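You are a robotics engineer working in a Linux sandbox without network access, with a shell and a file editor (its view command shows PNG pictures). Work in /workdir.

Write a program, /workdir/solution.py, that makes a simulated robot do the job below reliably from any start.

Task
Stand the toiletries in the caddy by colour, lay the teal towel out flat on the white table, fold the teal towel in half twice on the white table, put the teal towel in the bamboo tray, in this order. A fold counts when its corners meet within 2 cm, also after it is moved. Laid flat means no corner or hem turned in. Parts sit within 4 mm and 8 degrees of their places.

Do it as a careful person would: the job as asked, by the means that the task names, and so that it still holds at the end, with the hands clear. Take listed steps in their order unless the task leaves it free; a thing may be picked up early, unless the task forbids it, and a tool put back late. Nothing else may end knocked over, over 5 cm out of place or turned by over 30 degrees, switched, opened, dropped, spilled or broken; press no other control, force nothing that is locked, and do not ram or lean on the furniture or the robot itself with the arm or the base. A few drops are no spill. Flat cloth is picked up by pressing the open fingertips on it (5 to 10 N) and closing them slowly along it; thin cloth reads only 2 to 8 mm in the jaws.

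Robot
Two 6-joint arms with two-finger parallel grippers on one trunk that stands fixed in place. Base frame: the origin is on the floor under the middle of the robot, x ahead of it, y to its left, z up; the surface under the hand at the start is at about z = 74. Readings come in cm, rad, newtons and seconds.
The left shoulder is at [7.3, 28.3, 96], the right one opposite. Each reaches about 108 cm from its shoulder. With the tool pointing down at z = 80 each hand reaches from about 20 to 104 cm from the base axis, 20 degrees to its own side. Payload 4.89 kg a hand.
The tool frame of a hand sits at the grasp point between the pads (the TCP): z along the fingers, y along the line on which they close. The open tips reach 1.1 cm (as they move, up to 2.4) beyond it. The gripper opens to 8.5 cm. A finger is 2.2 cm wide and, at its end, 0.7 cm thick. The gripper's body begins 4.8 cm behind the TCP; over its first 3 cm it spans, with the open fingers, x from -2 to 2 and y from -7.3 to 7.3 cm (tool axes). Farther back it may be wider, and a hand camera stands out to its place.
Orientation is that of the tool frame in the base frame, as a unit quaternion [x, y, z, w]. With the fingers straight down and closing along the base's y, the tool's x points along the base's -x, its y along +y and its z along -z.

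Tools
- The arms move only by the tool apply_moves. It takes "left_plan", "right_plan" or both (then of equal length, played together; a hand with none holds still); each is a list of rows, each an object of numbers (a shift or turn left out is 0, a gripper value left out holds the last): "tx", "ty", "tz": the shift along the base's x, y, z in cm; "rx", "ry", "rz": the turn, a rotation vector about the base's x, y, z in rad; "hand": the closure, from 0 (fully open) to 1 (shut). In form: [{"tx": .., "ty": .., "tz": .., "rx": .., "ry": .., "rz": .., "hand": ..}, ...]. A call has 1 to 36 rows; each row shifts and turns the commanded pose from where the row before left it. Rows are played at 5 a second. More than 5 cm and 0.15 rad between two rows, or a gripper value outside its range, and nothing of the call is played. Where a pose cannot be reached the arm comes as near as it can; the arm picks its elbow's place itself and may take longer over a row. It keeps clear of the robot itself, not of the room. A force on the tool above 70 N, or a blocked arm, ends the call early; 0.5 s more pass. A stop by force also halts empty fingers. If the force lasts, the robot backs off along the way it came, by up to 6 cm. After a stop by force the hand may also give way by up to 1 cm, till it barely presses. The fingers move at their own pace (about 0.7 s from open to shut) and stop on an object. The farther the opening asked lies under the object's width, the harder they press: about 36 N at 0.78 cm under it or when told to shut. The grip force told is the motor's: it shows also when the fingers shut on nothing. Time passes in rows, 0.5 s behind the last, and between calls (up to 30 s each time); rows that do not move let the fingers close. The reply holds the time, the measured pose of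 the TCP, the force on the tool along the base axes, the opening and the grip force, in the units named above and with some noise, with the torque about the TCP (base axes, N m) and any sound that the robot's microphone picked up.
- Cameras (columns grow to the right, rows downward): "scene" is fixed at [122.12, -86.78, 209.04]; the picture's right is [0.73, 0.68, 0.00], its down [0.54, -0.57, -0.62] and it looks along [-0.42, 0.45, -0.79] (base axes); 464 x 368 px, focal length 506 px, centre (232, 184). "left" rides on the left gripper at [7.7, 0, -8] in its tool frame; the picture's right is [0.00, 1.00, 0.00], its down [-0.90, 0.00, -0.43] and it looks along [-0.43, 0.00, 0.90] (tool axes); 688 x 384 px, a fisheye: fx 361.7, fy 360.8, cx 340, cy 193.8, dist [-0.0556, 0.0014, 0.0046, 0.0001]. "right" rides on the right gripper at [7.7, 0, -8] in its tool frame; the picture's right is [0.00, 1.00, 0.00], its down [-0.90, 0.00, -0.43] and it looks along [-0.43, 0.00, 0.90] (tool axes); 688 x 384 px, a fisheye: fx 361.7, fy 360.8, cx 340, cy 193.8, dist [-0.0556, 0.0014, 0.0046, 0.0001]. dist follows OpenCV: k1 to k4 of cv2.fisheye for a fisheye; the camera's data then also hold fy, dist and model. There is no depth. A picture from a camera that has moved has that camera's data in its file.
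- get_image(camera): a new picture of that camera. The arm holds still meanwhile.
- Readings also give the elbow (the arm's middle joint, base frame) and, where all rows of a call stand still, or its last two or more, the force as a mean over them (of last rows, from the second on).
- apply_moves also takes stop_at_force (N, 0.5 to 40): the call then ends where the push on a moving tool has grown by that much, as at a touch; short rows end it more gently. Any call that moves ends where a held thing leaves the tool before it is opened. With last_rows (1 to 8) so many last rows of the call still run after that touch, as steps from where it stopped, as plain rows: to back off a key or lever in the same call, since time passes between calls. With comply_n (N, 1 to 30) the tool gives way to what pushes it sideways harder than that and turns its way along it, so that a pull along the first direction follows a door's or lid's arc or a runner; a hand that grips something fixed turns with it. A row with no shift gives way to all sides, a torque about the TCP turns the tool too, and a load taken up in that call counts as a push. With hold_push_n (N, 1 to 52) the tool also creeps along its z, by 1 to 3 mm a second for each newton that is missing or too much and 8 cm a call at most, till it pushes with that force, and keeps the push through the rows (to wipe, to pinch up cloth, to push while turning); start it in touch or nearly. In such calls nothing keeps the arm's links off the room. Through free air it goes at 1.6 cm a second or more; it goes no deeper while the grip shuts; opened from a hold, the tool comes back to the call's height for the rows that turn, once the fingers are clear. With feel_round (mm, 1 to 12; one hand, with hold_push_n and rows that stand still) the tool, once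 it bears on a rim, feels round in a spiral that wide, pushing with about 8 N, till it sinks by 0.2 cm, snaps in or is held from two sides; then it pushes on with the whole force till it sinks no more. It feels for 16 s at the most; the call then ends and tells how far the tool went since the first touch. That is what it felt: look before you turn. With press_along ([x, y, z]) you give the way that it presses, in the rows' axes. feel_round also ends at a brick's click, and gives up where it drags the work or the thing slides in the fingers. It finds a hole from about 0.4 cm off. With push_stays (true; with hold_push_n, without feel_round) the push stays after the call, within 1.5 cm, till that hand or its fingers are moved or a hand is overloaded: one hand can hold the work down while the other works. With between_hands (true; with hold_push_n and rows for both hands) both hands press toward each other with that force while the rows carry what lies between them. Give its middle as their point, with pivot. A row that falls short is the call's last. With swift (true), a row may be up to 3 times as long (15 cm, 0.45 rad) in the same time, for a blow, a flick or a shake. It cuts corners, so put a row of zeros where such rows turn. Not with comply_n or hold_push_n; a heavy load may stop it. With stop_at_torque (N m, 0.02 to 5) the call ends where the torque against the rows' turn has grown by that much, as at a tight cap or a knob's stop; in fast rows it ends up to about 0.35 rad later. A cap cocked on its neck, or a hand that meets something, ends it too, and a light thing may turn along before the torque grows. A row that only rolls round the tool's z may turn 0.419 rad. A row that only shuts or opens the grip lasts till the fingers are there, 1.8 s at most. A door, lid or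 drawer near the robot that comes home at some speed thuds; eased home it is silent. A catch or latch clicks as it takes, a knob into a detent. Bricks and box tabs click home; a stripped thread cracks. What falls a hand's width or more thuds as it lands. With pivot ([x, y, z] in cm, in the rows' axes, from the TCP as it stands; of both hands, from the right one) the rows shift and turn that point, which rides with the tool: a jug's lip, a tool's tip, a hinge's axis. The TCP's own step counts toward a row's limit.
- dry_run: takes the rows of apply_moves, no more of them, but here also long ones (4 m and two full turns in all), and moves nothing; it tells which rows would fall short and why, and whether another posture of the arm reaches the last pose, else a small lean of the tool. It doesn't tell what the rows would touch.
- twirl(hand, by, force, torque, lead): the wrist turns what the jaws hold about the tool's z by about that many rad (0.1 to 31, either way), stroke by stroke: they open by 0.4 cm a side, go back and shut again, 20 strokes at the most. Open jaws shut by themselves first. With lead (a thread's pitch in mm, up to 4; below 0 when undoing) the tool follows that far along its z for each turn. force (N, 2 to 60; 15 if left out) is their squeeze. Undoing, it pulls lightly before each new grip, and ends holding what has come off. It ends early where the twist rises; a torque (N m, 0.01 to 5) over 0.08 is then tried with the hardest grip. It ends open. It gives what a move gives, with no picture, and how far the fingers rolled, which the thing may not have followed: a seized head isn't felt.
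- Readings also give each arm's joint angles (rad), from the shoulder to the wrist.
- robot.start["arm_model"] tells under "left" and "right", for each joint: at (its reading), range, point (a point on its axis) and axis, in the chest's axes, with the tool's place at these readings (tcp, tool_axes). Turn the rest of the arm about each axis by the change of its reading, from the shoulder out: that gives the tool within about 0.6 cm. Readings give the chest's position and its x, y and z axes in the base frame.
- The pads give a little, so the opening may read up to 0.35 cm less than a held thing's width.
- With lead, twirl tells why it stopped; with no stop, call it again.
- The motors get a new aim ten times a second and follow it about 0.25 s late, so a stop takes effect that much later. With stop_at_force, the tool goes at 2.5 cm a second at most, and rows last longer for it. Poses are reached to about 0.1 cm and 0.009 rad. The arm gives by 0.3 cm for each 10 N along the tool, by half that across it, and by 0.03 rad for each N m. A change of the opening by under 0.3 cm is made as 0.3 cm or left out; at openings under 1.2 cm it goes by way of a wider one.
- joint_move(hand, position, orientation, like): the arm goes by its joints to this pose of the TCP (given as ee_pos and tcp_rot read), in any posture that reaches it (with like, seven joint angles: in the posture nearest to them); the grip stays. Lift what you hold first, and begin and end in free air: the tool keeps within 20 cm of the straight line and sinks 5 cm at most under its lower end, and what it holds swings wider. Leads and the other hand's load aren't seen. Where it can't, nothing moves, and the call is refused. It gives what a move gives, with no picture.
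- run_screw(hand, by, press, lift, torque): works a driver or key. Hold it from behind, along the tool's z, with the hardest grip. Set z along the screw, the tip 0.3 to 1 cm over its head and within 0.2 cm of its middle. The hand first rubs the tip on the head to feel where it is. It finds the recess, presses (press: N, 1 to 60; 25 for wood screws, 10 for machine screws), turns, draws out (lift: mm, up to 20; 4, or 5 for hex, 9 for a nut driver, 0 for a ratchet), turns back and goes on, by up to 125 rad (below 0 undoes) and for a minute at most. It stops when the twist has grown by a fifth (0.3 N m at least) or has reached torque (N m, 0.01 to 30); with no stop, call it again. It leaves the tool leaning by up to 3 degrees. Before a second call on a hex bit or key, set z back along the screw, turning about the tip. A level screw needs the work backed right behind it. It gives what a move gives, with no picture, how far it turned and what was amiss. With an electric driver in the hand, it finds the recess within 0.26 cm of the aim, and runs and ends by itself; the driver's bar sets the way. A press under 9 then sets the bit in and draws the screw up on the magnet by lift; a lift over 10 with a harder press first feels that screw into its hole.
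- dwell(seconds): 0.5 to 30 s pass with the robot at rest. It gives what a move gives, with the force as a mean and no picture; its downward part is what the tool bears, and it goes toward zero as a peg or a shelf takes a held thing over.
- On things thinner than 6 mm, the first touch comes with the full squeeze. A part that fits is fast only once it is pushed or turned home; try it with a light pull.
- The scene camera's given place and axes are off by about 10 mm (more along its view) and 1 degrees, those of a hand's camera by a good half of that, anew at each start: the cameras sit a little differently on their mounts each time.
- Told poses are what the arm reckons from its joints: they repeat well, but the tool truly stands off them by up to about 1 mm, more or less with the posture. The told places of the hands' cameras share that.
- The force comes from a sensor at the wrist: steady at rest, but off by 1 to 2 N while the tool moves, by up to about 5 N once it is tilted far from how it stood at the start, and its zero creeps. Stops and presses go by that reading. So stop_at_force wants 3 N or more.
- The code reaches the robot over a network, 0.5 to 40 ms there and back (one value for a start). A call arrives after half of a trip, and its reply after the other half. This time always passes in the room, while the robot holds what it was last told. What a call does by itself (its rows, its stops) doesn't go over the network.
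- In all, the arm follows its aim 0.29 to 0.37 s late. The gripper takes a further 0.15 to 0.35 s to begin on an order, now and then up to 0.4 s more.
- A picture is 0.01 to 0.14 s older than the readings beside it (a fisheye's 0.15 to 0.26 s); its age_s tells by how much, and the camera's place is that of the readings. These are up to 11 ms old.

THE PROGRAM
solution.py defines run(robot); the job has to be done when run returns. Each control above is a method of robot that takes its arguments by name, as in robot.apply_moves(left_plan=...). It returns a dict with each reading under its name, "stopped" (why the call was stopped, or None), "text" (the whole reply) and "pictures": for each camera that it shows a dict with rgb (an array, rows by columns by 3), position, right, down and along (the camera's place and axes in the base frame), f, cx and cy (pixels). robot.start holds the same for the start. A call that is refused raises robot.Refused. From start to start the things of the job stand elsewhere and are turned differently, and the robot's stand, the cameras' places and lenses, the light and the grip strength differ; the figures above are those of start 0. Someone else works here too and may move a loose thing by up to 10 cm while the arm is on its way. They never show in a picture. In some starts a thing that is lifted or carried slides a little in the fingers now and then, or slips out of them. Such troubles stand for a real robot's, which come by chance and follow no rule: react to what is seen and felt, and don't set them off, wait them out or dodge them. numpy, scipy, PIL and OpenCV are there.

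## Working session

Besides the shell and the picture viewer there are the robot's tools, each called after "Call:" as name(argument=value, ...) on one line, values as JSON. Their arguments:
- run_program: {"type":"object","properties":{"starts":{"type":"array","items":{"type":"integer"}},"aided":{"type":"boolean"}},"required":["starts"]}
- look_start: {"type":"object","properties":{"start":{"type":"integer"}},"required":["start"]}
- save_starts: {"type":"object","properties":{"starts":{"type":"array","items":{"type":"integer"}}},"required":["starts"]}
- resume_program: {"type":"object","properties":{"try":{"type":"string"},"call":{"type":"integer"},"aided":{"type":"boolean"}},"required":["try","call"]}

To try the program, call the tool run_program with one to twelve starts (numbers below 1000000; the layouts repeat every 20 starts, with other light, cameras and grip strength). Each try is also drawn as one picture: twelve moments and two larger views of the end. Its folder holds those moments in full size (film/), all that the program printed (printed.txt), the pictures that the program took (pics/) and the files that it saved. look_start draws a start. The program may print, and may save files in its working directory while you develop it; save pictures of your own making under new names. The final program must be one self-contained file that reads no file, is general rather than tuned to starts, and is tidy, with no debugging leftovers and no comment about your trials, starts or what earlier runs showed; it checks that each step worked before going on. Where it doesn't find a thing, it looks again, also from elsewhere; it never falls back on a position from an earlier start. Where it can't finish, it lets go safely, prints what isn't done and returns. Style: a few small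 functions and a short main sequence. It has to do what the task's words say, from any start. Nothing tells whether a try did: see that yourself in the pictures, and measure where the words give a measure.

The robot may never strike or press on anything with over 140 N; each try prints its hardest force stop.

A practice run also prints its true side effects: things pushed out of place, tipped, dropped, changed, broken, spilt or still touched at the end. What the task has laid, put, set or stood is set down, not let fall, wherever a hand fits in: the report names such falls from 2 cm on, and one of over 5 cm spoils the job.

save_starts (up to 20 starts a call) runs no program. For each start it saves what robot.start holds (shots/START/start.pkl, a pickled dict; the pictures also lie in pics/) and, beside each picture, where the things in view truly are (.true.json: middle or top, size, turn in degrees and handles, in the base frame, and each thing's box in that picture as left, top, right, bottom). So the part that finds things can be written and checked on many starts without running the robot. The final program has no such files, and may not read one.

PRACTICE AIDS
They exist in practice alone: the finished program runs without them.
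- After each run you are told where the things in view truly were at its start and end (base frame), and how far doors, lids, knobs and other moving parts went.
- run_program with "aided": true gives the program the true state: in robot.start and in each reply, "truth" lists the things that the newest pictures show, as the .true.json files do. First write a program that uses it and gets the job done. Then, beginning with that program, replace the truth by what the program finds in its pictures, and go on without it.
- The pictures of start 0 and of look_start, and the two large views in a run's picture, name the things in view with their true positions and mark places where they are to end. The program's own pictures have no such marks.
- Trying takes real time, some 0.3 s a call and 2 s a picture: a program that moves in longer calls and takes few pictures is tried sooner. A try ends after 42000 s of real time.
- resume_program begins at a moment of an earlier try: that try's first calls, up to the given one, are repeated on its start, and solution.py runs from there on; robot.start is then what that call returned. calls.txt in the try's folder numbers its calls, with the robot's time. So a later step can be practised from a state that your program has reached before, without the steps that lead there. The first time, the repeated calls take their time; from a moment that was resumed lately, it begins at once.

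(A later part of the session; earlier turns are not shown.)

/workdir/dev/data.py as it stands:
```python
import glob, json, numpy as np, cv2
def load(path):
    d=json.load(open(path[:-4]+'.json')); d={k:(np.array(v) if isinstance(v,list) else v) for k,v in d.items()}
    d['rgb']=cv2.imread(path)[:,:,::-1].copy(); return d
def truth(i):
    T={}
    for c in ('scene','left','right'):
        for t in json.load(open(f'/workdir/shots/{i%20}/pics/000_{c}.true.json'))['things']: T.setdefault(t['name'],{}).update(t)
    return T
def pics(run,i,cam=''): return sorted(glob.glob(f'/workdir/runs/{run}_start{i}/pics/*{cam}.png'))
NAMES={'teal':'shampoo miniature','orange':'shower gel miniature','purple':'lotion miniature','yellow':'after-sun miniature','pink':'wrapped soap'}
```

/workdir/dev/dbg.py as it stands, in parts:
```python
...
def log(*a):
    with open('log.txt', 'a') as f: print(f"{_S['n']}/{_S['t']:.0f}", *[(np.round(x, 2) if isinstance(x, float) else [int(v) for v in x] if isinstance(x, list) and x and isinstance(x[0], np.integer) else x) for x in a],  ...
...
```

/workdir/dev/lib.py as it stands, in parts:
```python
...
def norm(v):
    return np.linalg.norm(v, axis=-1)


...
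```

View /workdir/dev/m.png

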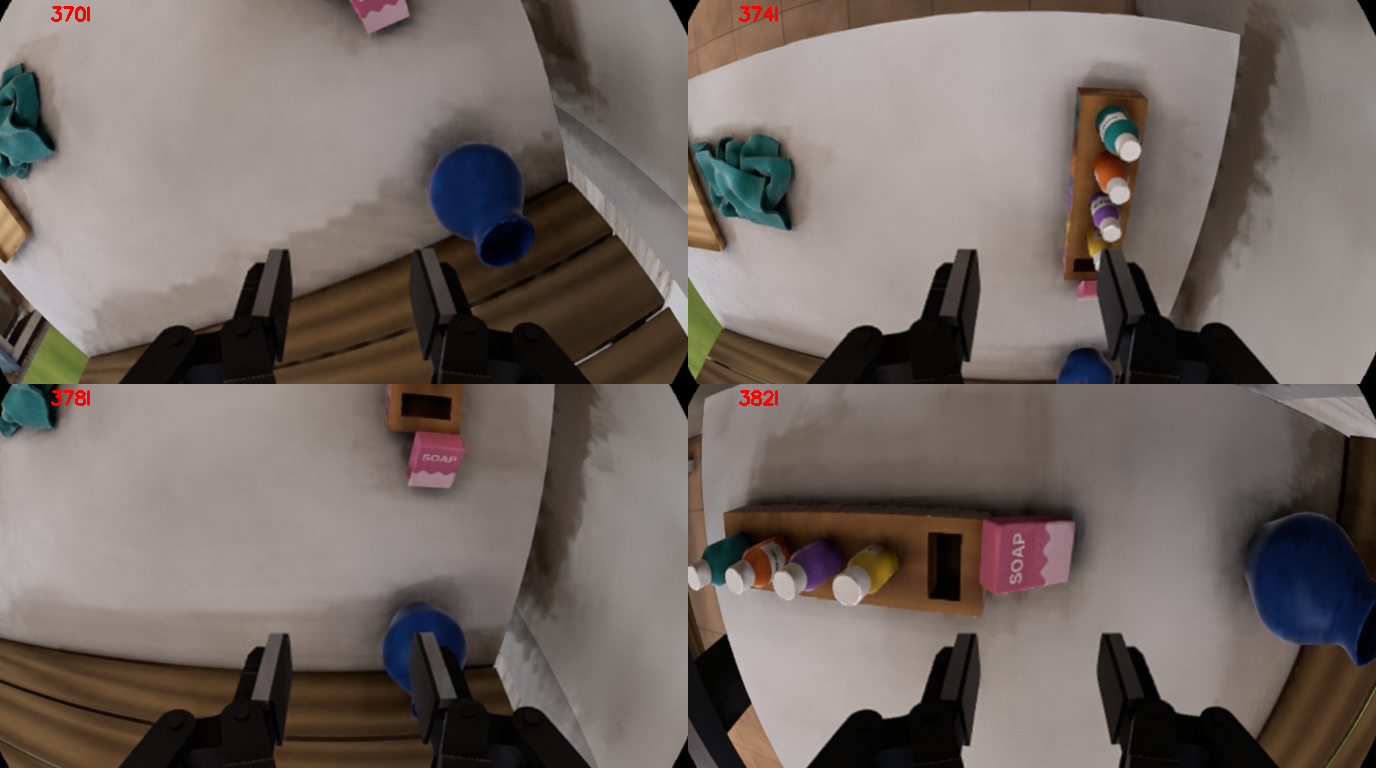

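```bash
cd /workdir; cat > dev/t_33.py <<'EOF'
import sys,glob,re; sys.path.insert(0,'/workdir/dev')
import numpy as np
from data import truth,NAMES
n=0
for f in sorted(glob.glob('/workdir/runs/0[1-4]*/log.txt')):
    s=int(f.split('start')[1].split('/')[0]); T=truth(s); seen=[]; fell=False
    for l in open(f):
        if 'left the tool' in l or 'DROPPED' in l: fell=True
        m=re.match(r'(\d+)/\d+ (\w+) \[([^\]]*)\].* gap \S+ \[([^\]]*)\] \[([^\]]*)\]',l)
        if m and m[2] not in seen and NAMES[m[2]] in T:
            seen.append(m[2]); p=np.array(m[4].split(),float)[:2]; d=np.linalg.norm(p-T[NAMES[m[2]]]['centre'][:2])
            if d>0.7: print(f[14:26],m[1],m[2],len(seen),round(d,1),fell)
            if m[2]=='purple':
                d=np.linalg.norm(np.array(m[5].split(),float)[:2]-T['caddy']['centre'][:2])
                if d>0.7: print(f[14:26],'caddy',round(d,1))
    n+=bool(seen)
print(n)
EOF
python dev/t_33.py
```

```text
043_start94/ 242 purple 5 14.2 True
043_start97/ 119 purple 3 0.9 True
108
```

```bash
cd /workdir && ls src dev | head -120 && wc -l src/*.py && cat dev/build.sh
```

```text
dev:
an5.py
an6.py
an7.py
an8.py
an9.py
base0.py
br.sh
build.sh
caddies.py
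cal.pkl
cam.py
core_tmp.py
cv.py
data.py
dbg.py
fold8.py
fold9.py
h_fold_hang.py
head.py
kin.py
lib.py
m.png
m1.png
main_drop.py
main_items.py
main_r1.py
main_r2.py
main_r3.py
main_r4.py
main_r5.py
main_x1.py
main_x2.py
main_x3.py
main_x4.py
main_x5.py
main_x6.py
main_x7.py
main_x8.py
main_x9.py
mkres.py
mkres2.py
mont.py
near.py
o1.txt
o2.txt
pic.py
pv.py
q.py
res.py
sc0.png
sc1.png
sc2.png
sc3.png
src_011
src_013
src_015
src_031
src_033
src_039
src_042
t_10.py
t_11.py
t_12.py
t_13.py
t_14.py
t_15.py
t_16.py
t_17.py
t_18.py
t_19.py
t_20.py
t_21.py
t_22.py
t_23.py
t_24.py
t_25.py
t_26.py
t_27.py
t_28.py
t_29.py
t_30.py
t_31.py
t_32.py
t_33.py
t_5.py
t_6.py
t_7.py
t_8.py
t_9.py
t_c.py
t_c2.py
t_cal.py
t_collect.py
t_d.py
t_e.py
t_e2.py
t_f.py
t_i.py
t_l.py
t_m.py
t_o.py
t_p.py
t_r.py
t_s.py
t_w.py
tc.py
tc2.py
tops.py
track.py
vw.py
x0.py

src:
a_core.py
b_move.py
c_view.py
d_find.py
e_items.py
f_towel.py
  207 src/a_core.py
  173 src/b_move.py
  201 src/c_view.py
  191 src/d_find.py
  342 src/e_items.py
  122 src/f_towel.py
  248 src/g_cloth.py
  121 src/h_fold.py
  148 src/i_main.py
 1753 total
#!/bin/sh
# usage: build.sh [extra files]  -> solution.py ; also dev/lib.py (sources only)
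cd /workdir; cat src/*.py > dev/lib.py; cat src/*.py "$@" > solution.py
```

```bash
cd /workdir && cat src/a_core.py src/b_move.py
```

```text
"""Stand the toiletries in the caddy, spread the towel, fold it twice and put it in the tray.

Lengths are in cm and angles in rad, in the base frame. A hand's pose is (x, y, z, yaw, pitch, roll):
the point between the shut fingertips, the turn about the vertical, the lean about the line on which
the fingers close, and the slope of that line. The hand's camera is on the side opposite to the yaw's
direction. A positive pitch swings the fingertips toward that side, a positive roll to the yaw's left.
"""
import collections
import contextlib
import itertools

import cv2
import numpy as np
from scipy import ndimage, optimize
from scipy.spatial.transform import Rotation

LEFT, RIGHT = "left", "right"
BOTH = (LEFT, RIGHT)
SIDE = {LEFT: 1, RIGHT: -1}
TIP = 2.4            # the shut fingertips, beyond the TCP
OPEN = 8.5
LOOK_DOWN = 0.44     # the pitch at which a hand's camera looks straight down
TABLE_Z = 74.0
CRUISE_Z = 91.0      # fingertips at this height pass over all that stands on the table
WALL_GAP = 6.5       # how far the arms may reach past the table's left edge, toward the wall
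UP = np.array([0.0, 0.0, 1.0])


class Trouble(Exception):
    """A step that could not be done."""


# ---------------------------------------------------------------- geometry

def unit(angle):
    return np.stack([np.cos(angle), np.sin(angle)], -1)


def heading(v):
    v = np.asarray(v)
    return np.arctan2(v[..., 1], v[..., 0])


def wrap(angle, period=2 * np.pi):
    return (angle + period / 2) % period - period / 2


def norm(v):
    return np.linalg.norm(v, axis=-1)


def lifted(xy, z):
    """Points of the plane, put at height z."""
    xy = np.asarray(xy, float)
    return np.concatenate([xy, np.broadcast_to(np.asarray(z, float)[..., None], xy.shape[:-1] + (1,))], -1)


def turned(xy, angle):
    c, s = np.cos(angle), np.sin(angle)
    return np.asarray(xy, float) @ np.array([[c, s], [-s, c]])


def grid(low, high, cell):
    lines = (np.arange(*line) for line in zip(low, high, np.broadcast_to(cell, 2)))
    return np.stack(np.meshgrid(*lines, indexing="ij"), -1)


def tool_axes(pose):
    """The tool's x, y and z axes as the columns of a matrix, for one pose or many."""
    pose = np.asarray(pose, float)
    yaw, pitch, roll = pose[..., 3], pose[..., 4:5], pose[..., 5:6]
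    back, left = lifted(-unit(yaw), 0), lifted(unit(yaw + np.pi / 2), 0)
    down, closing = np.sin(roll) * left - np.cos(roll) * UP, np.cos(roll) * left + np.sin(roll) * UP
    return np.stack([np.cos(pitch) * back - np.sin(pitch) * down, closing, np.sin(pitch) * back + np.cos(pitch) * down], -1)


def posed(xy, z=0.0, yaw=0.0, pitch=0.0, roll=0.0):
    """One pose or many, or a change of pose, from its parts."""
    return np.stack(np.broadcast_arrays(*np.moveaxis(np.asarray(xy, float), -1, 0), z, yaw, pitch, roll), -1)


def raised(pose, by):
    return pose + posed([0, 0], by)


def at_height(pose, z):
    pose = np.array(pose, float)
    pose[..., 2] = z
    return pose


def sampled(ways, step, turn=0.13):
    """Cut the hands' lines of poses into equally many steps, none longer than step and turn."""
    ways = np.array(ways, float)
    parts = [ways[:, :1]]
    for a, b in zip(ways.swapaxes(0, 1), ways.swapaxes(0, 1)[1:]):
        count = max(norm((b - a)[:, :3]).max() / step, norm((b - a)[:, 3:]).max() / turn)
        parts.append(np.linspace(a, b, int(np.ceil(count)) + 1, axis=1)[:, 1:])
    return np.concatenate(parts, 1)


# ---------------------------------------------------------------- the robot's shape

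def set_back(width):
    """How far the fingertips, at this opening, stay behind where they are when shut."""
    return 1.3 * (width / OPEN) ** 2.5


def hand_balls(width):
    """Balls (x, y, z, radius; tool axes, from the shut fingertips) that fill the hand."""
    half, back = width / 2, set_back(width)
    finger = [(x, half + 0.35, -back - z, 0.45) for x in (-0.7, 0.7) for z in (0.45, 1.6, 2.8)]
    finger += [(0, half + 0.9, -back - 4.2, 1.3), (0, half + 2.0, -back - 5.4, 1.4),
               (0, 0.3 * width + 3.2, -7.8, 1.9), (0, 0.2 * width + 3.6, -10.0, 1.9)]
    body = [(0, 0, -9.2, 2.0), (0, 0, -12.5, 3.9), (0, 0, -16.5, 4.0), (-4.5, 0, -12.3, 2.5), (8.2, 0, -11.6, 2.2)]
    return np.array(finger + [(x, -y, z, r) for x, y, z, r in finger] + body)


def arm_shape(hand, poses, width):
    """For each pose: the balls of hand and forearm, those of upper arm and base, and the reach to spare."""
    poses = np.atleast_2d(np.asarray(poses, float))
    axes, side, upper, fore = tool_axes(poses), SIDE[hand], 42.5, 39.2
    base, z = np.array([6.0, 42.0 * side, 96.0]), axes[:, :, 2]
    wrist = poses[:, :3] - 26.6 * z
    swing = heading(wrist - base) + side * np.arcsin(np.minimum(13.4 / norm((wrist - base)[:, :2]), 1))
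    ahead, across = lifted(unit(swing), 0), lifted(unit(swing + np.pi / 2), 0)
    link = np.cross(z, across)
    link /= norm(link)[:, None] + 1e-9
    knuckle = wrist - 10 * link
    out, rise = ((knuckle - base) * ahead).sum(1), knuckle[:, 2] - base[2]
    span = np.hypot(out, rise)
    slope = np.arctan2(rise, out) + np.arccos(np.clip((upper ** 2 + span ** 2 - fore ** 2) / (2 * upper * span), -1, 1))
    elbow = base + upper * (np.cos(slope)[:, None] * ahead + np.sin(slope)[:, None] * UP)
    twist = np.arctan2((np.cross(-link, axes[:, :, 0]) * -z).sum(1), (-link * axes[:, :, 0]).sum(1))
    twist = poses[:, 3] - swing + wrap(twist - poses[:, 3] + swing)
    spare = np.min([upper + fore - 1.5 - span, span - 14, out - 6, 20 * (2.9 - np.abs(twist)),
                    20 * (0.9 - np.abs((z * across).sum(1)))], 0)
    inward = -side * across
    end = knuckle - 12.7 * inward
    own = hand_balls(width)
    moving = [(wrist + 6 * z, 4.0), (wrist, 4.4), (wrist - 2 * z, 4.4), (wrist - 5 * link, 4.0), (knuckle, 4.4),
              (knuckle - 2 * link, 4.4), (end + 6 * inward, 4.0), (end - 1.2 * inward, 5.9)]
    moving += [(end + share * (elbow + 0.7 * inward - end), 4.6) for share in (0.18, 0.36, 0.54, 0.72)]
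    fixed = [(base + 13.8 * inward + share * (elbow - base), radius)
             for share, radius in ((0, 7.3), (0.2, 5.6), (0.4, 5.4), (0.6, 5.4), (0.8, 5.6), (1, 7.3))]
    fixed += [(elbow + 0.7 * inward, 6.2), (base + 0 * elbow, 7.3), (base - 10 * UP + 0 * elbow, 7.6)]
    moving, fixed = (np.stack([lifted(p, r) for p, r in balls], 1) for balls in (moving, fixed))
    placed = lifted(poses[:, None, :3] + np.einsum("nij,kj->nki", axes, own[:, :3]), own[:, 3])
    return np.concatenate([placed, moving], 1), fixed, spare


def ball_gap(a, b):
    """The least gap between two sets of balls, for each pose."""
    gaps = norm(a[:, :, None, :3] - b[:, None, :, :3]) - a[:, :, None, 3] - b[:, None, :, 3]
    return gaps.min((1, 2))


def arms_gap(left, right, width=OPEN):
    """The gap between the two arms, for each pair of poses."""
    a, b = (np.concatenate(arm_shape(hand, poses, width)[:2], 1) for hand, poses in zip(BOTH, (left, right)))
    coarse = a[0, :, 3] > 1
    return ball_gap(a[:, coarse], b[:, coarse])


class Room:
    """The table with the wall and fence beside it, and what stands on it as posts: x, y, radius, top."""

    def __init__(self):
        self.low, self.high = np.array([20.0, -70.0]), np.array([90.0, 49.0])
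        self.posts, self.items = {}, {}
        self.caddy = self.tray = None

    def ground(self, xy):
        return TRAY_FLOOR if in_box(xy, self.tray, TRAY_SIZE) else TABLE_Z

    def post_gap(self, balls, but=()):
        gaps = np.full(balls.shape[:2], 10.0)
        for posts in (p for name, p in self.posts.items() if name not in but and len(p)):
            reach = np.ptp(posts[:, :2], axis=0) / 2 + posts[:, 2].max() + 10
            near = (np.abs(balls[..., :2] - posts[:, :2].mean(0)) < reach).all(-1)
            near &= balls[..., 2] - balls[..., 3] < posts[:, 3].max() + 5
            aside = norm(balls[near][:, None, :2] - posts[:, :2]) - posts[:, 2]
            above = balls[near][:, None, 2] - posts[:, 3]
            gap = np.hypot(np.maximum(aside, 0), np.maximum(above, 0)) + np.minimum(np.maximum(aside, above), 0)
            gaps[near] = np.minimum(gaps[near], gap.min(1) - balls[near][:, 3])
        return gaps.min(1)

    def free_gap(self, xy):
        """How far these points of the table are from its edges and from all that stands on it."""
        cells = grid(self.low - 1, self.high + 1.1, 1.0)
        posts = np.vstack(list(self.posts.values()))
        gaps = np.minimum((norm(cells[..., None, :] - posts[:, :2]) - posts[:, 2]).min(-1),
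                          np.minimum(cells - self.low, self.high - cells).min(-1))
        return ndimage.map_coordinates(gaps, np.moveaxis(xy - cells[0, 0], -1, 0), order=1, mode="nearest")

    def clearance(self, hand, poses, width=OPEN, but=()):
        """For each pose, how far the arm stays from touching anything or running out of reach."""
        moving, fixed, spare = arm_shape(hand, poses, width)
        every = np.concatenate([moving, fixed], 1)
        x, y, z, r = np.moveaxis(every, -1, 0)
        beam = np.hypot(np.maximum(x - 17, 0), np.maximum(z - 80, 0)) - r
        mast = np.hypot(x - 3, y) - 4 - r
        coarse = moving[:, moving[0, :, 3] > 1]
        gaps = [spare, self.post_gap(moving[:, :-4], but), ball_gap(coarse[:, :-6], fixed) + 1,
                (self.high[1] + WALL_GAP - y - r).min(1), (self.high[0] - 1 - x - r).min(1),
                beam[:, :-2].min(1), mast.min(1), (coarse[..., 2] - coarse[..., 3]).min(1) - TABLE_Z]
        return np.min(gaps, 0)


# ---------------------------------------------------------------- moving the arms

def closure(width):
    return float(np.clip(1 - width / OPEN, 0, 1))


class Arms:
    """Moves the hands between poses, clear of the room, and takes their pictures."""

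    def __init__(self, robot, room):
        self.robot, self.room = robot, room
        self.pose, self.mount = ({hand: np.zeros(6) for hand in BOTH} for _ in range(2))
        self.aim = {}
        self.note(robot.start, BOTH)

    def note(self, reply, hands):
        """Take the hands' poses from a reply; their aim lies deeper by what the arm gives."""
        self.reply = reply
        for hand in hands:
            tcp, axes = np.array(reply[hand + "_ee_pos"]), Rotation.from_quat(reply[hand + "_tcp_rot"]).as_matrix()
            yaw = self.pose[hand][3] + wrap(heading(axes[:, 1]) - np.pi / 2 - self.pose[hand][3])
            self.pose[hand] = np.r_[tcp + TIP * axes[:, 2], yaw, np.arctan2(axes[2, 0], -axes[2, 2]), np.arcsin(axes[2, 1])]
            if hand in self.aim and np.abs(self.aim[hand][1] - axes).max() < 0.02:
                axes = self.aim[hand][1]
            push = self.force(hand)[2]
            self.aim[hand] = tcp - 0.03 * push * (push > 3) * UP, axes

    def force(self, hand):
        return np.array(self.reply[hand + "_force"])

    def width(self, hand):
        return self.reply[hand + "_gripper_width"]

    def rows(self, hand, path):
        rows, (tcp, axes) = [], self.aim[hand]
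        for pose in path:
            new_axes = tool_axes(pose)
            new_tcp = pose[:3] - TIP * new_axes[:, 2]
            change = np.r_[new_tcp - tcp, Rotation.from_matrix(new_axes @ axes.T).as_rotvec()]
            rows.append(dict(zip(("tx", "ty", "tz", "rx", "ry", "rz"), change.tolist())))
            tcp, axes = new_tcp, new_axes
        return rows, (tcp, axes)

    def play(self, paths, widths=(), **options):
        """One call, with a row for each pose of the paths; its first rows ask for these openings."""
        plans = {}
        for hand, path in paths.items():
            plans[hand + "_plan"], self.aim[hand] = self.rows(hand, path)
            self.pose[hand] = path[-1]
            for row, width in zip(plans[hand + "_plan"], widths):
                row["hand"] = closure(width)
        self.note(self.robot.apply_moves(**plans, **options), list(paths))

    def move(self, ways, step=4.2, width=None, persist=True, **options):
        """Take each hand along its line of poses, both in step. Returns why that ended early, if it did.

        With persist, the hands go on even if what they hold slips out.
        """
        hands = list(ways)
        paths = sampled([np.vstack([self.pose[hand], ways[hand]]) for hand in hands], step)[:, 1:]
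        while paths.size:
            count = min(paths.shape[1], 36)
            self.play(dict(zip(hands, paths[:, :count])), [] if width is None else [width], **options)
            now, stopped = np.array([self.pose[hand] for hand in hands])[:, None], self.reply["stopped"]
            apart = norm((paths[:, :count] - now) * [1, 1, 1, 10, 10, 10]).max(0)
            if stopped and persist and "left the tool" in stopped:
                count = apart.argmin()
            elif stopped or apart[-1] > 2.5:
                return stopped or "the arm fell short"
            paths = paths[:, count:]
            if paths.size:
                paths = sampled(np.concatenate([now, paths], 1), step * 1.01)[:, 1:]
        return None

    def grip(self, hands, widths, slide=0 * UP, **options):
        """Step the fingers through these openings, one to a row, sliding by so much for each cm they part."""
        shifts = np.outer(np.diff(widths, prepend=widths[0]), slide).tolist()
        rows = [{"hand": closure(width), "tx": x, "ty": y, "tz": z} for width, (x, y, z) in zip(widths, shifts)]
        self.note(self.robot.apply_moves(**{hand + "_plan": rows for hand in hands}, **options), hands)

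    def clearance(self, ways, width=OPEN, others=None, ends=0):
        """The least gap on the ways of one hand or both: to each other and, but for so many legs at the ends, to the room."""
        both = {**(others or self.pose), **dict(zip(ways, sampled(list(ways.values()), 4.0, 0.25)))}
        paths = sampled([way[ends:len(way) - ends] for way in ways.values()], 4.0, 0.25)
        paths = paths[:, min(ends, paths.shape[1] - 1):]
        return min(arms_gap(both[LEFT], both[RIGHT], width).min() - 0.5,
                   *(self.room.clearance(hand, path, width).min() for hand, path in zip(ways, paths)))

    def reaches(self, ways):
        """Whether the robot itself finds that it can follow these ways."""
        paths = sampled([np.vstack([self.pose[hand], way]) for hand, way in ways.items()], 15, 0.8)[:, 1:37]
        plans = {hand + "_plan": self.rows(hand, path)[0] for hand, path in zip(ways, paths)}
        with contextlib.suppress(self.robot.Refused):
            text = self.robot.dry_run(**plans)["text"]  #D
            if "fall short" in text: log("   dry", text[:200])  #D
            return "fall short" not in text  #D
            return "fall short" not in self.robot.dry_run(**plans)["text"]
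        return False

    def routes(self, goals, floor):
        """Ways to the goals, up to floor, over and down: the straight one, then ever wider detours.

        Where both hands go, one may wait for the other, or get out from under it before it rises.
        """
        chance = np.random.default_rng(0)
        for detour in np.linspace(0, 1, 250) ** 0.3:
            ways = {}
            for hand, goal in goals.items():
                first, last = (at_height(pose, max(pose[2], floor)) for pose in (self.pose[hand], goal))
                if len(goals) > 1 and detour * chance.random() > 0.4:
                    first = self.pose[hand]
                via = first + np.clip(np.c_[[1, 2]] / 3 + detour * chance.normal(0, 0.5), 0, 1) * (last - first)
                hub = chance.normal([50, 24 * SIDE[hand], first[2]], 10)
                via[:, :3] += detour * chance.random() * (hub - via[:, :3])
                via[:, 2] = np.maximum(via[:, 2], min(first[2], last[2]))
                ways[hand] = np.vstack([self.pose[hand], first, via, last, goal])
            yield ways

    def part(self, width):
        """Shift both hands a little, level, to where the arms have more room."""
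        steps = np.r_[7 * unit(np.arange(8) * np.pi / 4), [[0, 0]]]
        options = [{hand: self.pose[hand] + posed([0.3 * step, step]) for hand, step in zip(BOTH, pair)}
                   for pair in itertools.product(steps, repeat=2)]
        options.sort(key=lambda ways: -self.clearance(ways, width))
        if ways := next(filter(self.reaches, options[:6]), None):
            self.move(ways, step=2.0)

    def travel(self, goals, floor=CRUISE_Z, width=None, step=4.2):
        """Take hands to their goals by the first way that is well clear, or else by the clearest."""
        shape = max(width or 0, *(self.width(hand) for hand in goals))
        if len(goals) > 1 and arms_gap(self.pose[LEFT], self.pose[RIGHT], shape)[0] < 1.5:
            self.part(shape)
        straight, narrow = next(self.routes(goals, floor)), []
        at_start, at_goal = (self.clearance({hand: straight[hand][part] for hand in goals}, shape, ends=1) - 0.2
                             for part in ([0, 1, 1], [-2, -2, -1]))
        for ways in self.routes(goals, floor):
            gap = self.clearance(ways, shape, ends=1)
            if gap > min(max(at_start, 0.3), max(at_goal, -1), 2) and self.reaches(ways):
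                break
            narrow += [(-gap, ways)] if gap > -0.5 else []
        else:
            ways = next((ways for _, ways in sorted(narrow, key=lambda way: way[0])[:4] if self.reaches(ways)), None)
        stopped = self.move(ways, step, width) if ways else "there is no clear way for the hands"
        if stopped:
            raise Trouble(stopped)

    def look(self, camera, wait=0.6):
        """A picture, taken once the arms have come to rest."""
        self.reply = self.robot.dwell(seconds=wait)
        picture = self.robot.get_image(camera=camera)["pictures"][camera]
        return View(picture, self.mount.get(camera))

    def inspect(self, hand, point, distance, yaw=0.0, pitch=LOOK_DOWN, floor=CRUISE_Z - 4):
        """A picture of this point, from the clear pose that is most like the one asked for."""
        changes = sorted(itertools.product(np.arange(-3, 3.1, 0.25), (0, -0.2, 0.2, -0.4, 0.4, -0.6), (0, 4, 8)),
                         key=lambda change: np.abs(change) @ [1, 3, 0.15])
        poses = np.array([view_pose(point, distance + more, yaw + turn, pitch + lean) for turn, lean, more in changes])
        clear = (self.room.clearance(hand, poses) > 1.5) & (poses[:, 2] > floor)
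        clear &= arms_gap(*(poses if h == hand else self.pose[h] for h in BOTH)) > 4
        for pose in poses[clear][:20:4]:
            with contextlib.suppress(Trouble):
                self.travel({hand: pose}, floor)
                break
        return self.look(hand)


def view_pose(point, distance, yaw, pitch=LOOK_DOWN):
    """The pose from which a hand's camera has this point a little above the middle of its picture."""
    axes = tool_axes(posed([0, 0], 0, yaw, pitch))
    camera = point - distance * axes @ [-0.33, 0, 0.944]
    return np.r_[camera - axes @ [7.7, 0, -8 - TIP], yaw, pitch, 0]
```

```bash
cd /workdir && cat src/c_view.py src/d_find.py
```

```text
# ---------------------------------------------------------------- pictures

COLOURS = {  # hue in degrees, its spread, and the saturation at a thing's outline
    "teal": (181, 22, 0.25), "orange": (19, 6.5, 0.42), "purple": (276, 24, 0.24), "yellow": (46, 8.5, 0.36),
    "pink": (340, 20, 0.20), "pale pink": (328, 28, 0.055), "wood": (29.3, 5, 0.40), "bamboo": (36, 8, 0.20),
    "blue": (222, 12, 0.5),
}


def ramp(value, middle, width):
    return np.clip((value - middle) / width + 0.5, 0, 1)


class View:
    """A picture, with its colours balanced on the white table and its camera's mount corrected."""

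    def __init__(self, picture, mount=None):
        self.picture = picture
        rgb = cv2.GaussianBlur(picture["rgb"].astype(np.float32), (0, 0), 0.7)
        some = rgb[::4, ::4].reshape(-1, 3)
        grey = some[(np.ptp(some, axis=1) < 0.25 * some.max(1)) & (some.max(1) > 60)]
        white = np.median(grey[grey.sum(1) >= np.median(grey.sum(1))], 0) if len(grey) > 200 else np.float32(150)
        self.rgb = rgb / white
        self.hue, self.saturation, self.value = cv2.split(cv2.cvtColor(self.rgb, cv2.COLOR_RGB2HSV))
        self.clear = self.past_fingers() if "dist" in picture else np.ones_like(self.value)
        self.remount(np.zeros(6) if mount is None else mount)

    def past_fingers(self):
        """1 where the picture shows the room, 0 on the hand's own fingers and the lens's dark rim."""
        dark = (self.value < 0.24) & (self.saturation * self.value < 0.07)
        dark[:215, 45:-45] = False
        dark = cv2.morphologyEx(dark.astype(np.uint8), cv2.MORPH_OPEN, np.ones((3, 3)))
        labels = cv2.connectedComponents(dark)[1]
        own = np.isin(labels, labels[[0, -1]]) & (dark > 0)
        grey = (self.saturation < 0.2) & (self.value < 0.62)
        own |= grey & (cv2.morphologyEx(own.astype(np.uint8), cv2.MORPH_CLOSE, np.ones((1, 25))) > 0)
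        return 1 - cv2.dilate(own.astype(np.float32), np.ones((5, 5)))

    def remount(self, mount):
        """Shift and turn the camera from its told place by mount, given in its own axes."""
        u, _, v = np.linalg.svd([self.picture[name] for name in ("right", "down", "along")])
        self.position = self.picture["position"] + mount[:3] @ u @ v
        self.axes = Rotation.from_rotvec(mount[3:]).as_matrix() @ u @ v

    def bend(self, angle):
        k, a2 = self.picture["dist"], angle * angle
        return 1 + a2 * (k[0] + a2 * (k[1] + a2 * (k[2] + a2 * k[3])))

    def project(self, points):
        p, c = self.picture, (np.asarray(points, float) - self.position) @ self.axes.T
        if "dist" in p:
            aside = np.hypot(c[..., 0], c[..., 1]) + 1e-9
            angle = np.minimum(np.arctan2(aside, c[..., 2]), 1.5)
            scale = angle * self.bend(angle) / aside
        else:
            scale = 1 / np.maximum(c[..., 2], 1)
        return c[..., :2] * scale[..., None] * [p["f"], p.get("fy", p["f"])] + [p["cx"], p["cy"]]

    def on_plane(self, pixels, z):
        """Where the rays of these pixels meet the level plane at height z."""
        p = self.picture
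        c = (np.asarray(pixels, float) - [p["cx"], p["cy"]]) / [p["f"], p.get("fy", p["f"])]
        if "dist" in p:
            angle = aside = norm(c) + 1e-9
            for _ in range(6):
                angle = aside / self.bend(angle)
            rays = lifted(c * (np.sin(angle) / aside)[..., None], np.cos(angle)) @ self.axes
        else:
            rays = lifted(c, 1) @ self.axes
        return self.position + rays * ((z - self.position[2]) / np.minimum(rays[..., 2], -1e-3))[..., None]

    def colour(self, name):
        """How surely each pixel has this colour, from 0 to 1."""
        hue, spread, saturation = COLOURS[name]
        sure = (ramp(-np.abs(wrap(self.hue - hue, 360)), -spread, spread / 2) * ramp(self.value, 0.09, 0.06)
                * ramp(self.saturation, saturation, saturation))
        return np.maximum(sure, self.colour("pale pink") * ramp(self.value, 1.05, 0.1)) if name == "pink" else sure

    def tint(self, name):
        """How much of this colour each pixel holds; unlike colour(), it blends evenly across an edge."""
        return self.saturation * self.value * np.cos(np.radians(self.hue - COLOURS[name][0]))

    def sample(self, image, points):
        """The image's values at a two-dimensional array of points of the room; 0 outside the picture."""
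        return pick(image, self.project(points))


def pick(image, pixels):
    pixels = pixels.astype(np.float32)
    return cv2.remap(image.astype(np.float32), pixels[..., 0], pixels[..., 1], cv2.INTER_LINEAR)


def evidence(views, name, points):
    """From -1 to 1 for each point: whether the views that see it find this colour there."""
    votes = sum(view.sample((2 * view.colour(name) - 1) * view.clear, points) for view in views)
    return votes / np.maximum(sum(view.sample(view.clear, points) for view in views), 1)


def match_edges(view, name, pixels, outward, reach):
    """Where, within reach of these pixels, this colour ends toward outward; and for which that is clear."""
    offsets = np.arange(-reach - 2, reach + 2.1, 0.5)
    lines = pixels[:, None] + offsets[:, None] * outward[:, None]
    inside = np.max([pick(view.colour(name), lines - back * outward[:, None]) for back in (3, 6)], 0) > 0.5
    fall = -ndimage.gaussian_filter1d(pick(view.tint(name), lines), 2, axis=1, order=1)
    rows, peak = np.arange(len(pixels)), (fall * inside)[:, 4:-4].argmax(1) + 4
    a, b, c = (fall[rows, peak + k] for k in (-1, 0, 1))
    found = pixels + outward * (offsets[peak] + 0.25 * (a - c) / np.minimum(a - 2 * b + c, -1e-6))[:, None]
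    free = pick(view.clear, found[:, None] + np.array([-3.0, 3.0])[:, None] * outward[:, None]).min(1) > 0.99
    return found, (b > 0.005) & (b >= np.maximum(a, c)) & inside[rows, peak] & free


def fit(misses, start, first, spread, scale, rounds=5):
    """Least squares on misses in pixels that discounts those beyond scale and keeps within about spread of first."""
    x = np.array(start, float)
    for _ in range(rounds):
        miss = misses(x)
        slopes = np.stack([misses(x + 0.01 * step) - miss for step in np.diag(spread)], 1) / 0.01
        weighted = slopes.T / (1 + (miss / scale) ** 2) / 4
        x -= spread * np.linalg.solve(weighted @ slopes + np.eye(len(x)), weighted @ miss + (x - first) / spread)
    return x


def on_table(room, xy, margin=0.0):
    return ((xy[..., :2] > room.low + margin) & (xy[..., :2] < room.high - margin)).all(-1)


def in_box(xy, frame, size):
    """Which points lie in the rectangle of this size whose middle and direction are frame."""
    return (np.abs(turned(xy[..., :2] - frame[:2], -frame[2])) < np.asarray(size)[:2] / 2).all(-1)


def box_posts(frame, size, top, radius):
    """Posts that fill a box on the table."""
    along, across = (np.linspace(radius - s / 2, s / 2 - radius, int(s / radius)) for s in size[:2])
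    xy = frame[:2] + turned(list(itertools.product(along, across)), frame[2])
    return lifted(lifted(xy, radius * 1.15), top)


def find_shape(room, views, name, z, pattern, angles, cell=0.4, reach=20):
    """Middle and direction at which a coloured shape, given as pattern(xy) from -1 to 1, fits best."""
    points = grid(room.low - reach, room.high + reach, cell)
    seen = evidence(views, name, lifted(points, z)) * on_table(room, points, -1)
    local, best = grid([-reach] * 2, [reach + cell / 2] * 2, cell), (0, np.zeros(3))
    for angle in angles:
        shape = pattern(turned(local, -angle)).astype(np.float32)
        scores = cv2.matchTemplate(seen.astype(np.float32), shape, cv2.TM_CCORR) / np.abs(shape).sum()
        index = np.unravel_index(scores.argmax(), scores.shape)
        if scores[index] > best[0]:
            best = scores[index], np.r_[room.low + cell * np.array(index), angle]
    return best


# ---------------------------------------------------------------- the table and the tray

TABLE_SIZE = np.array([68.0, 118.0])
TRAY_SIZE, TRAY_FLOOR, TRAY_RIM = (29.0, 22.0), TABLE_Z + 0.5, TABLE_Z + 2.4


def find_table(room, views, cell=0.5):
    """Set the table's place from the four straight edges where white ends."""
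    low, (depth, length) = np.array([10.0, -90.0]), (TABLE_SIZE / cell).astype(int)
    points = lifted(grid(low, [125, 90], cell), TABLE_Z)
    steps = counts = 0
    for view in views:
        seen = cv2.erode(view.sample(view.clear, points), np.ones((7, 7))) > 0.99
        white = ndimage.gaussian_filter(view.sample(view.rgb.min(2), points), 1)
        steps, counts = steps + np.clip(np.gradient(white), -0.03, 0.03) * seen, counts + seen
    ahead, aside = (ndimage.gaussian_filter(step / np.maximum(counts, 1), 1.5) for step in steps)
    ahead, aside = (ahead[:-depth] - ahead[depth:]).cumsum(1), (aside[:, :-length] - aside[:, length:]).cumsum(0)
    scores = ahead[:, length:] - ahead[:, :-length] + aside[depth:] - aside[:-depth]
    room.low = low + cell * np.array(np.unravel_index(scores.argmax(), scores.shape))
    room.high = room.low + TABLE_SIZE


def find_tray(room, views):
    """The tray's middle and direction, or None."""
    def pattern(xy):
        inside, near = (in_box(xy, np.zeros(3), np.add(TRAY_SIZE, by)) for by in (0, 5))
        return 2.0 * inside - near - 0.8 * in_box(xy, np.zeros(3), np.subtract(TRAY_SIZE, 6))

    score, frame = find_shape(room, views, "bamboo", TRAY_RIM, pattern, np.radians(np.arange(-90, 90, 3)), reach=22)
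    if score < 0.4:
        return None
    room.posts["tray"] = tray_posts(frame)
    return frame


def tray_posts(frame):
    """Thin posts along the tray's rim, and low ones that mark its floor as taken."""
    ends = np.array([[1, 1], [-1, 1], [-1, -1], [1, -1]]) * np.subtract(TRAY_SIZE, 0.8) / 2
    rim = frame[:2] + turned(np.linspace(ends, np.roll(ends, 1, 0), 18, endpoint=False).reshape(-1, 2), frame[2])
    return np.vstack([lifted(lifted(rim, 0.7), TRAY_RIM), box_posts(frame, TRAY_SIZE, TABLE_Z - 2, 3.0)])


def find_vase(room, views):
    points = grid(room.low, room.high, 0.5)
    blue = ndimage.gaussian_filter(evidence(views, "blue", lifted(points, TABLE_Z + 6)) + 1, 6) / 2
    if blue.max() > 0.4:
        room.posts["vase"] = np.array([[*points[np.unravel_index(blue.argmax(), blue.shape)], 7.0, TABLE_Z + 15.5]])


# ---------------------------------------------------------------- finding the caddy

CADDY_SIZE, CADDY_TOP, CADDY_FLOOR = (25.6, 7.2), TABLE_Z + 3.6, TABLE_Z + 0.8
SOAP = "pink"
SIZES = {SOAP: (2.2, 4.8, 6.6), "yellow": (2.8, 2.8, 8.4), "purple": (3.0, 3.0, 8.8),
         "orange": (3.2, 3.2, 9.2), "teal": (3.6, 3.6, 10.0)}
PLACES = {SOAP: 10.0, "yellow": 5.0, "purple": 0.0, "orange": -5.0, "teal": -10.0}  # along the caddy
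HOLES = [(PLACES[name], size[0] + 0.2) for name, size in SIZES.items() if name != SOAP]
SLOT = (2.4, 5.0)


def caddy_pattern(xy):
    holes = in_box(xy, np.array([PLACES[SOAP], 0, 0]), SLOT)
    for place, width in HOLES:
        holes |= norm(xy - [place, 0]) < width / 2
    return 2.0 * (in_box(xy, np.zeros(3), CADDY_SIZE) & ~holes) - in_box(xy, np.zeros(3), np.add(CADDY_SIZE, 2))


def caddy_edges():
    """Points on the edges of the caddy's top, in its own axes, and the directions that lead off the wood."""
    ring = unit(np.arange(24) * np.pi / 12)
    edges = [np.c_[[place, 0] + ring * width / 2, -ring] for place, width in HOLES]
    for middle, size, sense in (((0, 0), CADDY_SIZE, 1), ((PLACES[SOAP], 0), SLOT, -1)):
        for normal in unit(np.arange(4) * np.pi / 2).round():
            length = np.abs(normal[::-1]) @ size
            along = np.linspace(0.4 - length / 2, length / 2 - 0.4, int(2 * length ** 0.8))[:, None] * normal[::-1]
            edges.append(np.c_[middle + normal * size / 2 + along, np.tile(sense * normal, (len(along), 1))])
    return np.split(np.vstack(edges), 2, axis=1)


def on_caddy(frame, xy, z=CADDY_TOP):
    return lifted(frame[:2] + turned(xy, frame[2]), z)


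def match_caddy(view, frame, reach):
    """The caddy's edge points that the view shows, the pixels where they are, and the edges' normals there."""
    points, normals = caddy_edges()
    pixels, off, along = (view.project(on_caddy(frame, points + 0.01 * step))
                          for step in (0, normals, turned(normals, np.pi / 2)))
    outward = turned(along - pixels, np.pi / 2) / norm(along - pixels)[:, None]
    outward *= np.sign((outward * (off - pixels)).sum(1))[:, None]
    found, good = match_edges(view, "wood", pixels, outward, reach)
    return points[good], found[good], outward[good]


def fit_caddy(views, frame, mount=None, reaches=(10, 4, 2)):
    """Fit the caddy's place, and the camera's mount if one is given, to the edges in the views.

    Returns the place, the mount, and for each view the number of edge points that fit.
    """
    def misses(x):
        if mount is not None:
            for view in views:
                view.remount(x[3:])
        return [((view.project(on_caddy(x[:3], points)) - found) * outward).sum(1)
                for view, (points, found, outward) in zip(views, matches)]

    x = first = np.r_[frame, [] if mount is None else mount]
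    spread = np.array([3, 3, 0.3, 0.5, 0.5, 0.5, 0.01, 0.01, 0.01])[:len(x)]
    for reach in reaches:
        matches = [match_caddy(view, x[:3], reach) for view in views]
        x = fit(lambda x: np.concatenate(misses(x)), x, first, spread, reach / 4)
    return x[:3], x[3:], [(np.abs(m) < 1.5).sum() for m in misses(x)]


def find_caddy(room, views):
    """The caddy's middle and the direction of its slot, roughly, or None."""
    score, frame = find_shape(room, views, "wood", CADDY_TOP, caddy_pattern, np.radians(np.arange(0, 360, 4)), reach=16)
    return frame if score > 0.25 else None


# ---------------------------------------------------------------- finding the toiletries

class Item:
    """A toiletry, named by its colour, with the middle of its foot and its own axes as columns."""

    seated = False

    def __init__(self, name, foot, axes):
        self.name, self.foot, self.axes, self.size = name, np.asarray(foot, float), axes, np.array(SIZES[name])

    def at(self, points):
        return self.foot + np.asarray(points) @ self.axes.T

    def middle(self):
        return self.at([0, 0, self.size[2] / 2])

    def stands(self):
        return self.axes[2, 2] > 0.9

    def corners(self):
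        """Points that span its coloured part, in its own axes."""
        width, _, height = self.size
        if self.name == SOAP:
            return np.array(list(itertools.product((-0.5, 0.5), (-0.5, 0.5), (0, 1)))) * self.size
        rings = ((width / 2, 0), (width / 2, 0.68 * height), (1.0, 0.82 * height))
        return np.vstack([lifted(radius * unit(np.arange(32) * np.pi / 16), z) for radius, z in rings])

    def shifted(self, x):
        """The item moved over the table by x and y, and turned about its middle."""
        turn = Rotation.from_euler("z", x[2]).as_matrix()
        return Item(self.name, self.middle() + lifted(x[:2], 0) + turn @ (self.foot - self.middle()), turn @ self.axes)

    def posts(self):
        long = max((0, 1), key=lambda k: self.size[k]) if self.stands() else 2
        radius, top = self.size[0] / 2, self.at(self.corners())[:, 2].max()
        reach = max(self.size[long] / 2 - radius, 0) * self.axes[:2, long]
        xy = self.middle()[:2] + np.outer((-1, 0, 1), reach)
        if self.stands():
            return lifted(lifted(xy, radius * (1.3 if self.name == SOAP else 1)), self.at([0, 0, self.size[2]])[2])
        return lifted(lifted(xy, self.size[1] * 0.6), top)


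def outline(view, item):
    """Points on the item's outline in the view: in its own axes, their pixels, and the outward normals."""
    corners = item.corners()
    seen = (item.at(corners) - view.position) @ view.axes.T
    hull = cv2.convexHull(np.float32(seen[:, :2] / np.maximum(seen[:, 2:], 1)), returnPoints=False)[:, 0]
    ring = corners[np.r_[hull, hull[0]]]
    run = np.r_[0, norm(np.diff(view.project(item.at(ring)), axis=0)).cumsum()]
    points = np.stack([np.interp(np.linspace(0, run[-1], 90, endpoint=False), run, c) for c in ring.T], 1)
    pixels = view.project(item.at(points))
    outward = turned(np.roll(pixels, -1, 0) - np.roll(pixels, 1, 0), -np.pi / 2)
    return points, pixels, outward / (norm(outward)[:, None] + 1e-9)


def fit_item(views, item, reaches=(14, 8, 4, 2)):
    """Fit a resting item to its outlines. Returns it and how well it explains the views, from 0 to 1."""
    def misses(x):
        return np.concatenate([((view.project(item.shifted(x).at(points)) - found) * outward).sum(1)
                               for view, points, found, outward in matches])

    x, spread = np.zeros(3), np.array([3, 3, 0.5 if item.name == SOAP or not item.stands() else 0.001])
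    for reach in reaches:
        matches, spill = [], []
        for view in views:
            points, pixels, outward = outline(view, item.shifted(x))
            found, good = match_edges(view, item.name, pixels, outward, reach)
            matches.append((view, points[good], found[good], outward[good]))
            spill.append(pick(view.colour(item.name), (pixels + 4 * outward)[None]))
        x = fit(misses, x, 0, spread, reach / 3, 3)
    return item.shifted(x), (np.abs(misses(x)) < 1.6).sum() / np.size(spill) - np.mean(spill)


def resting_guesses(view, name, pixels):
    """The ways in which an item might stand or lie so as to show in these pixels."""
    width, depth, height = SIZES[name]
    xy = view.on_plane(pixels.mean(0), TABLE_Z + (0.6 if name == SOAP else 0.42) * height)[:2]
    for yaw in np.arange(6 if name == SOAP else 1) * np.pi / 6:
        yield Item(name, [*xy, TABLE_Z], Rotation.from_euler("z", yaw).as_matrix())
    for roll, thick in ((0, width), (np.pi / 2, depth))[:2 if name == SOAP else 1]:
        flat = view.on_plane(pixels, TABLE_Z + thick / 2)
        long = heading(np.linalg.eigh(np.cov(flat[:, :2].T))[1][:, 1])
        for turn in np.arange(4) * np.pi / 4 if name == SOAP else (0, np.pi):
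            axes = Rotation.from_euler("zyz", [roll, np.pi / 2, long + turn]).as_matrix()
            yield Item(name, flat.mean(0) - (0.5 if name == SOAP else 0.38) * height * axes[:, 2], axes)


def find_item(room, view, name):
    """The toiletry of this colour on the table as the view shows it, or None, and how well it fits."""
    mask = (view.colour(name) * view.clear > 0.5).astype(np.uint8)
    mask = cv2.morphologyEx(cv2.morphologyEx(mask, cv2.MORPH_OPEN, np.ones((3, 3))), cv2.MORPH_CLOSE, np.ones((9, 9)))
    count, labels, stats, middles = cv2.connectedComponentsWithStats(mask)
    spots = view.on_plane(middles, TABLE_Z + 3)
    areas = stats[:, 4] * (norm(spots - view.position) / view.picture["f"]) ** 2
    likely = on_table(room, spots, -1) & (areas > 3) & (areas < 70) & ~in_box(spots, room.caddy, CADDY_SIZE)
    best = None, 0.3
    for label in [k for k in np.argsort(-areas) if k and likely[k]][:3]:
        for guess in resting_guesses(view, name, np.argwhere(labels == label)[:, ::-1].astype(float)):
            item, score = fit_item([view], guess)
            score -= 0.0 if item.stands() else 0.08
            if score > best[1] and not in_box(item.middle(), room.caddy, np.add(CADDY_SIZE, 1)):
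                best = item, score
    return best


def whiteness(view, item):
    """How much brighter than the table the view is where a bottle has its cap, or the soap its pale foot."""
    face = np.sign((view.position - item.foot) @ item.axes[:, 0]) * item.size[0] / 2 * item.axes[:, 0]
    shares, out = ((0.1, 0.2, 0.3), face) if item.name == SOAP else ((0.88, 0.92, 0.96), 0.7 * UP)
    points = item.at(np.outer(shares, item.size * UP)[None]) + out
    return view.sample((view.rgb.min(2) - 0.9) * view.clear, points).mean()


def right_way_round(views, item):
    """The lying item as it is or end for end, whichever fits the last view better and is white in the right place."""
    other = Item(item.name, item.at(item.corners().max(0) * UP), item.axes * [1, -1, -1])
    fits = [fit_item(views[-1:], guess) for guess in (item, other)]
    return max(fits, key=lambda found: found[1] + 0.3 * sum(whiteness(view, found[0]) for view in views))[0]
```

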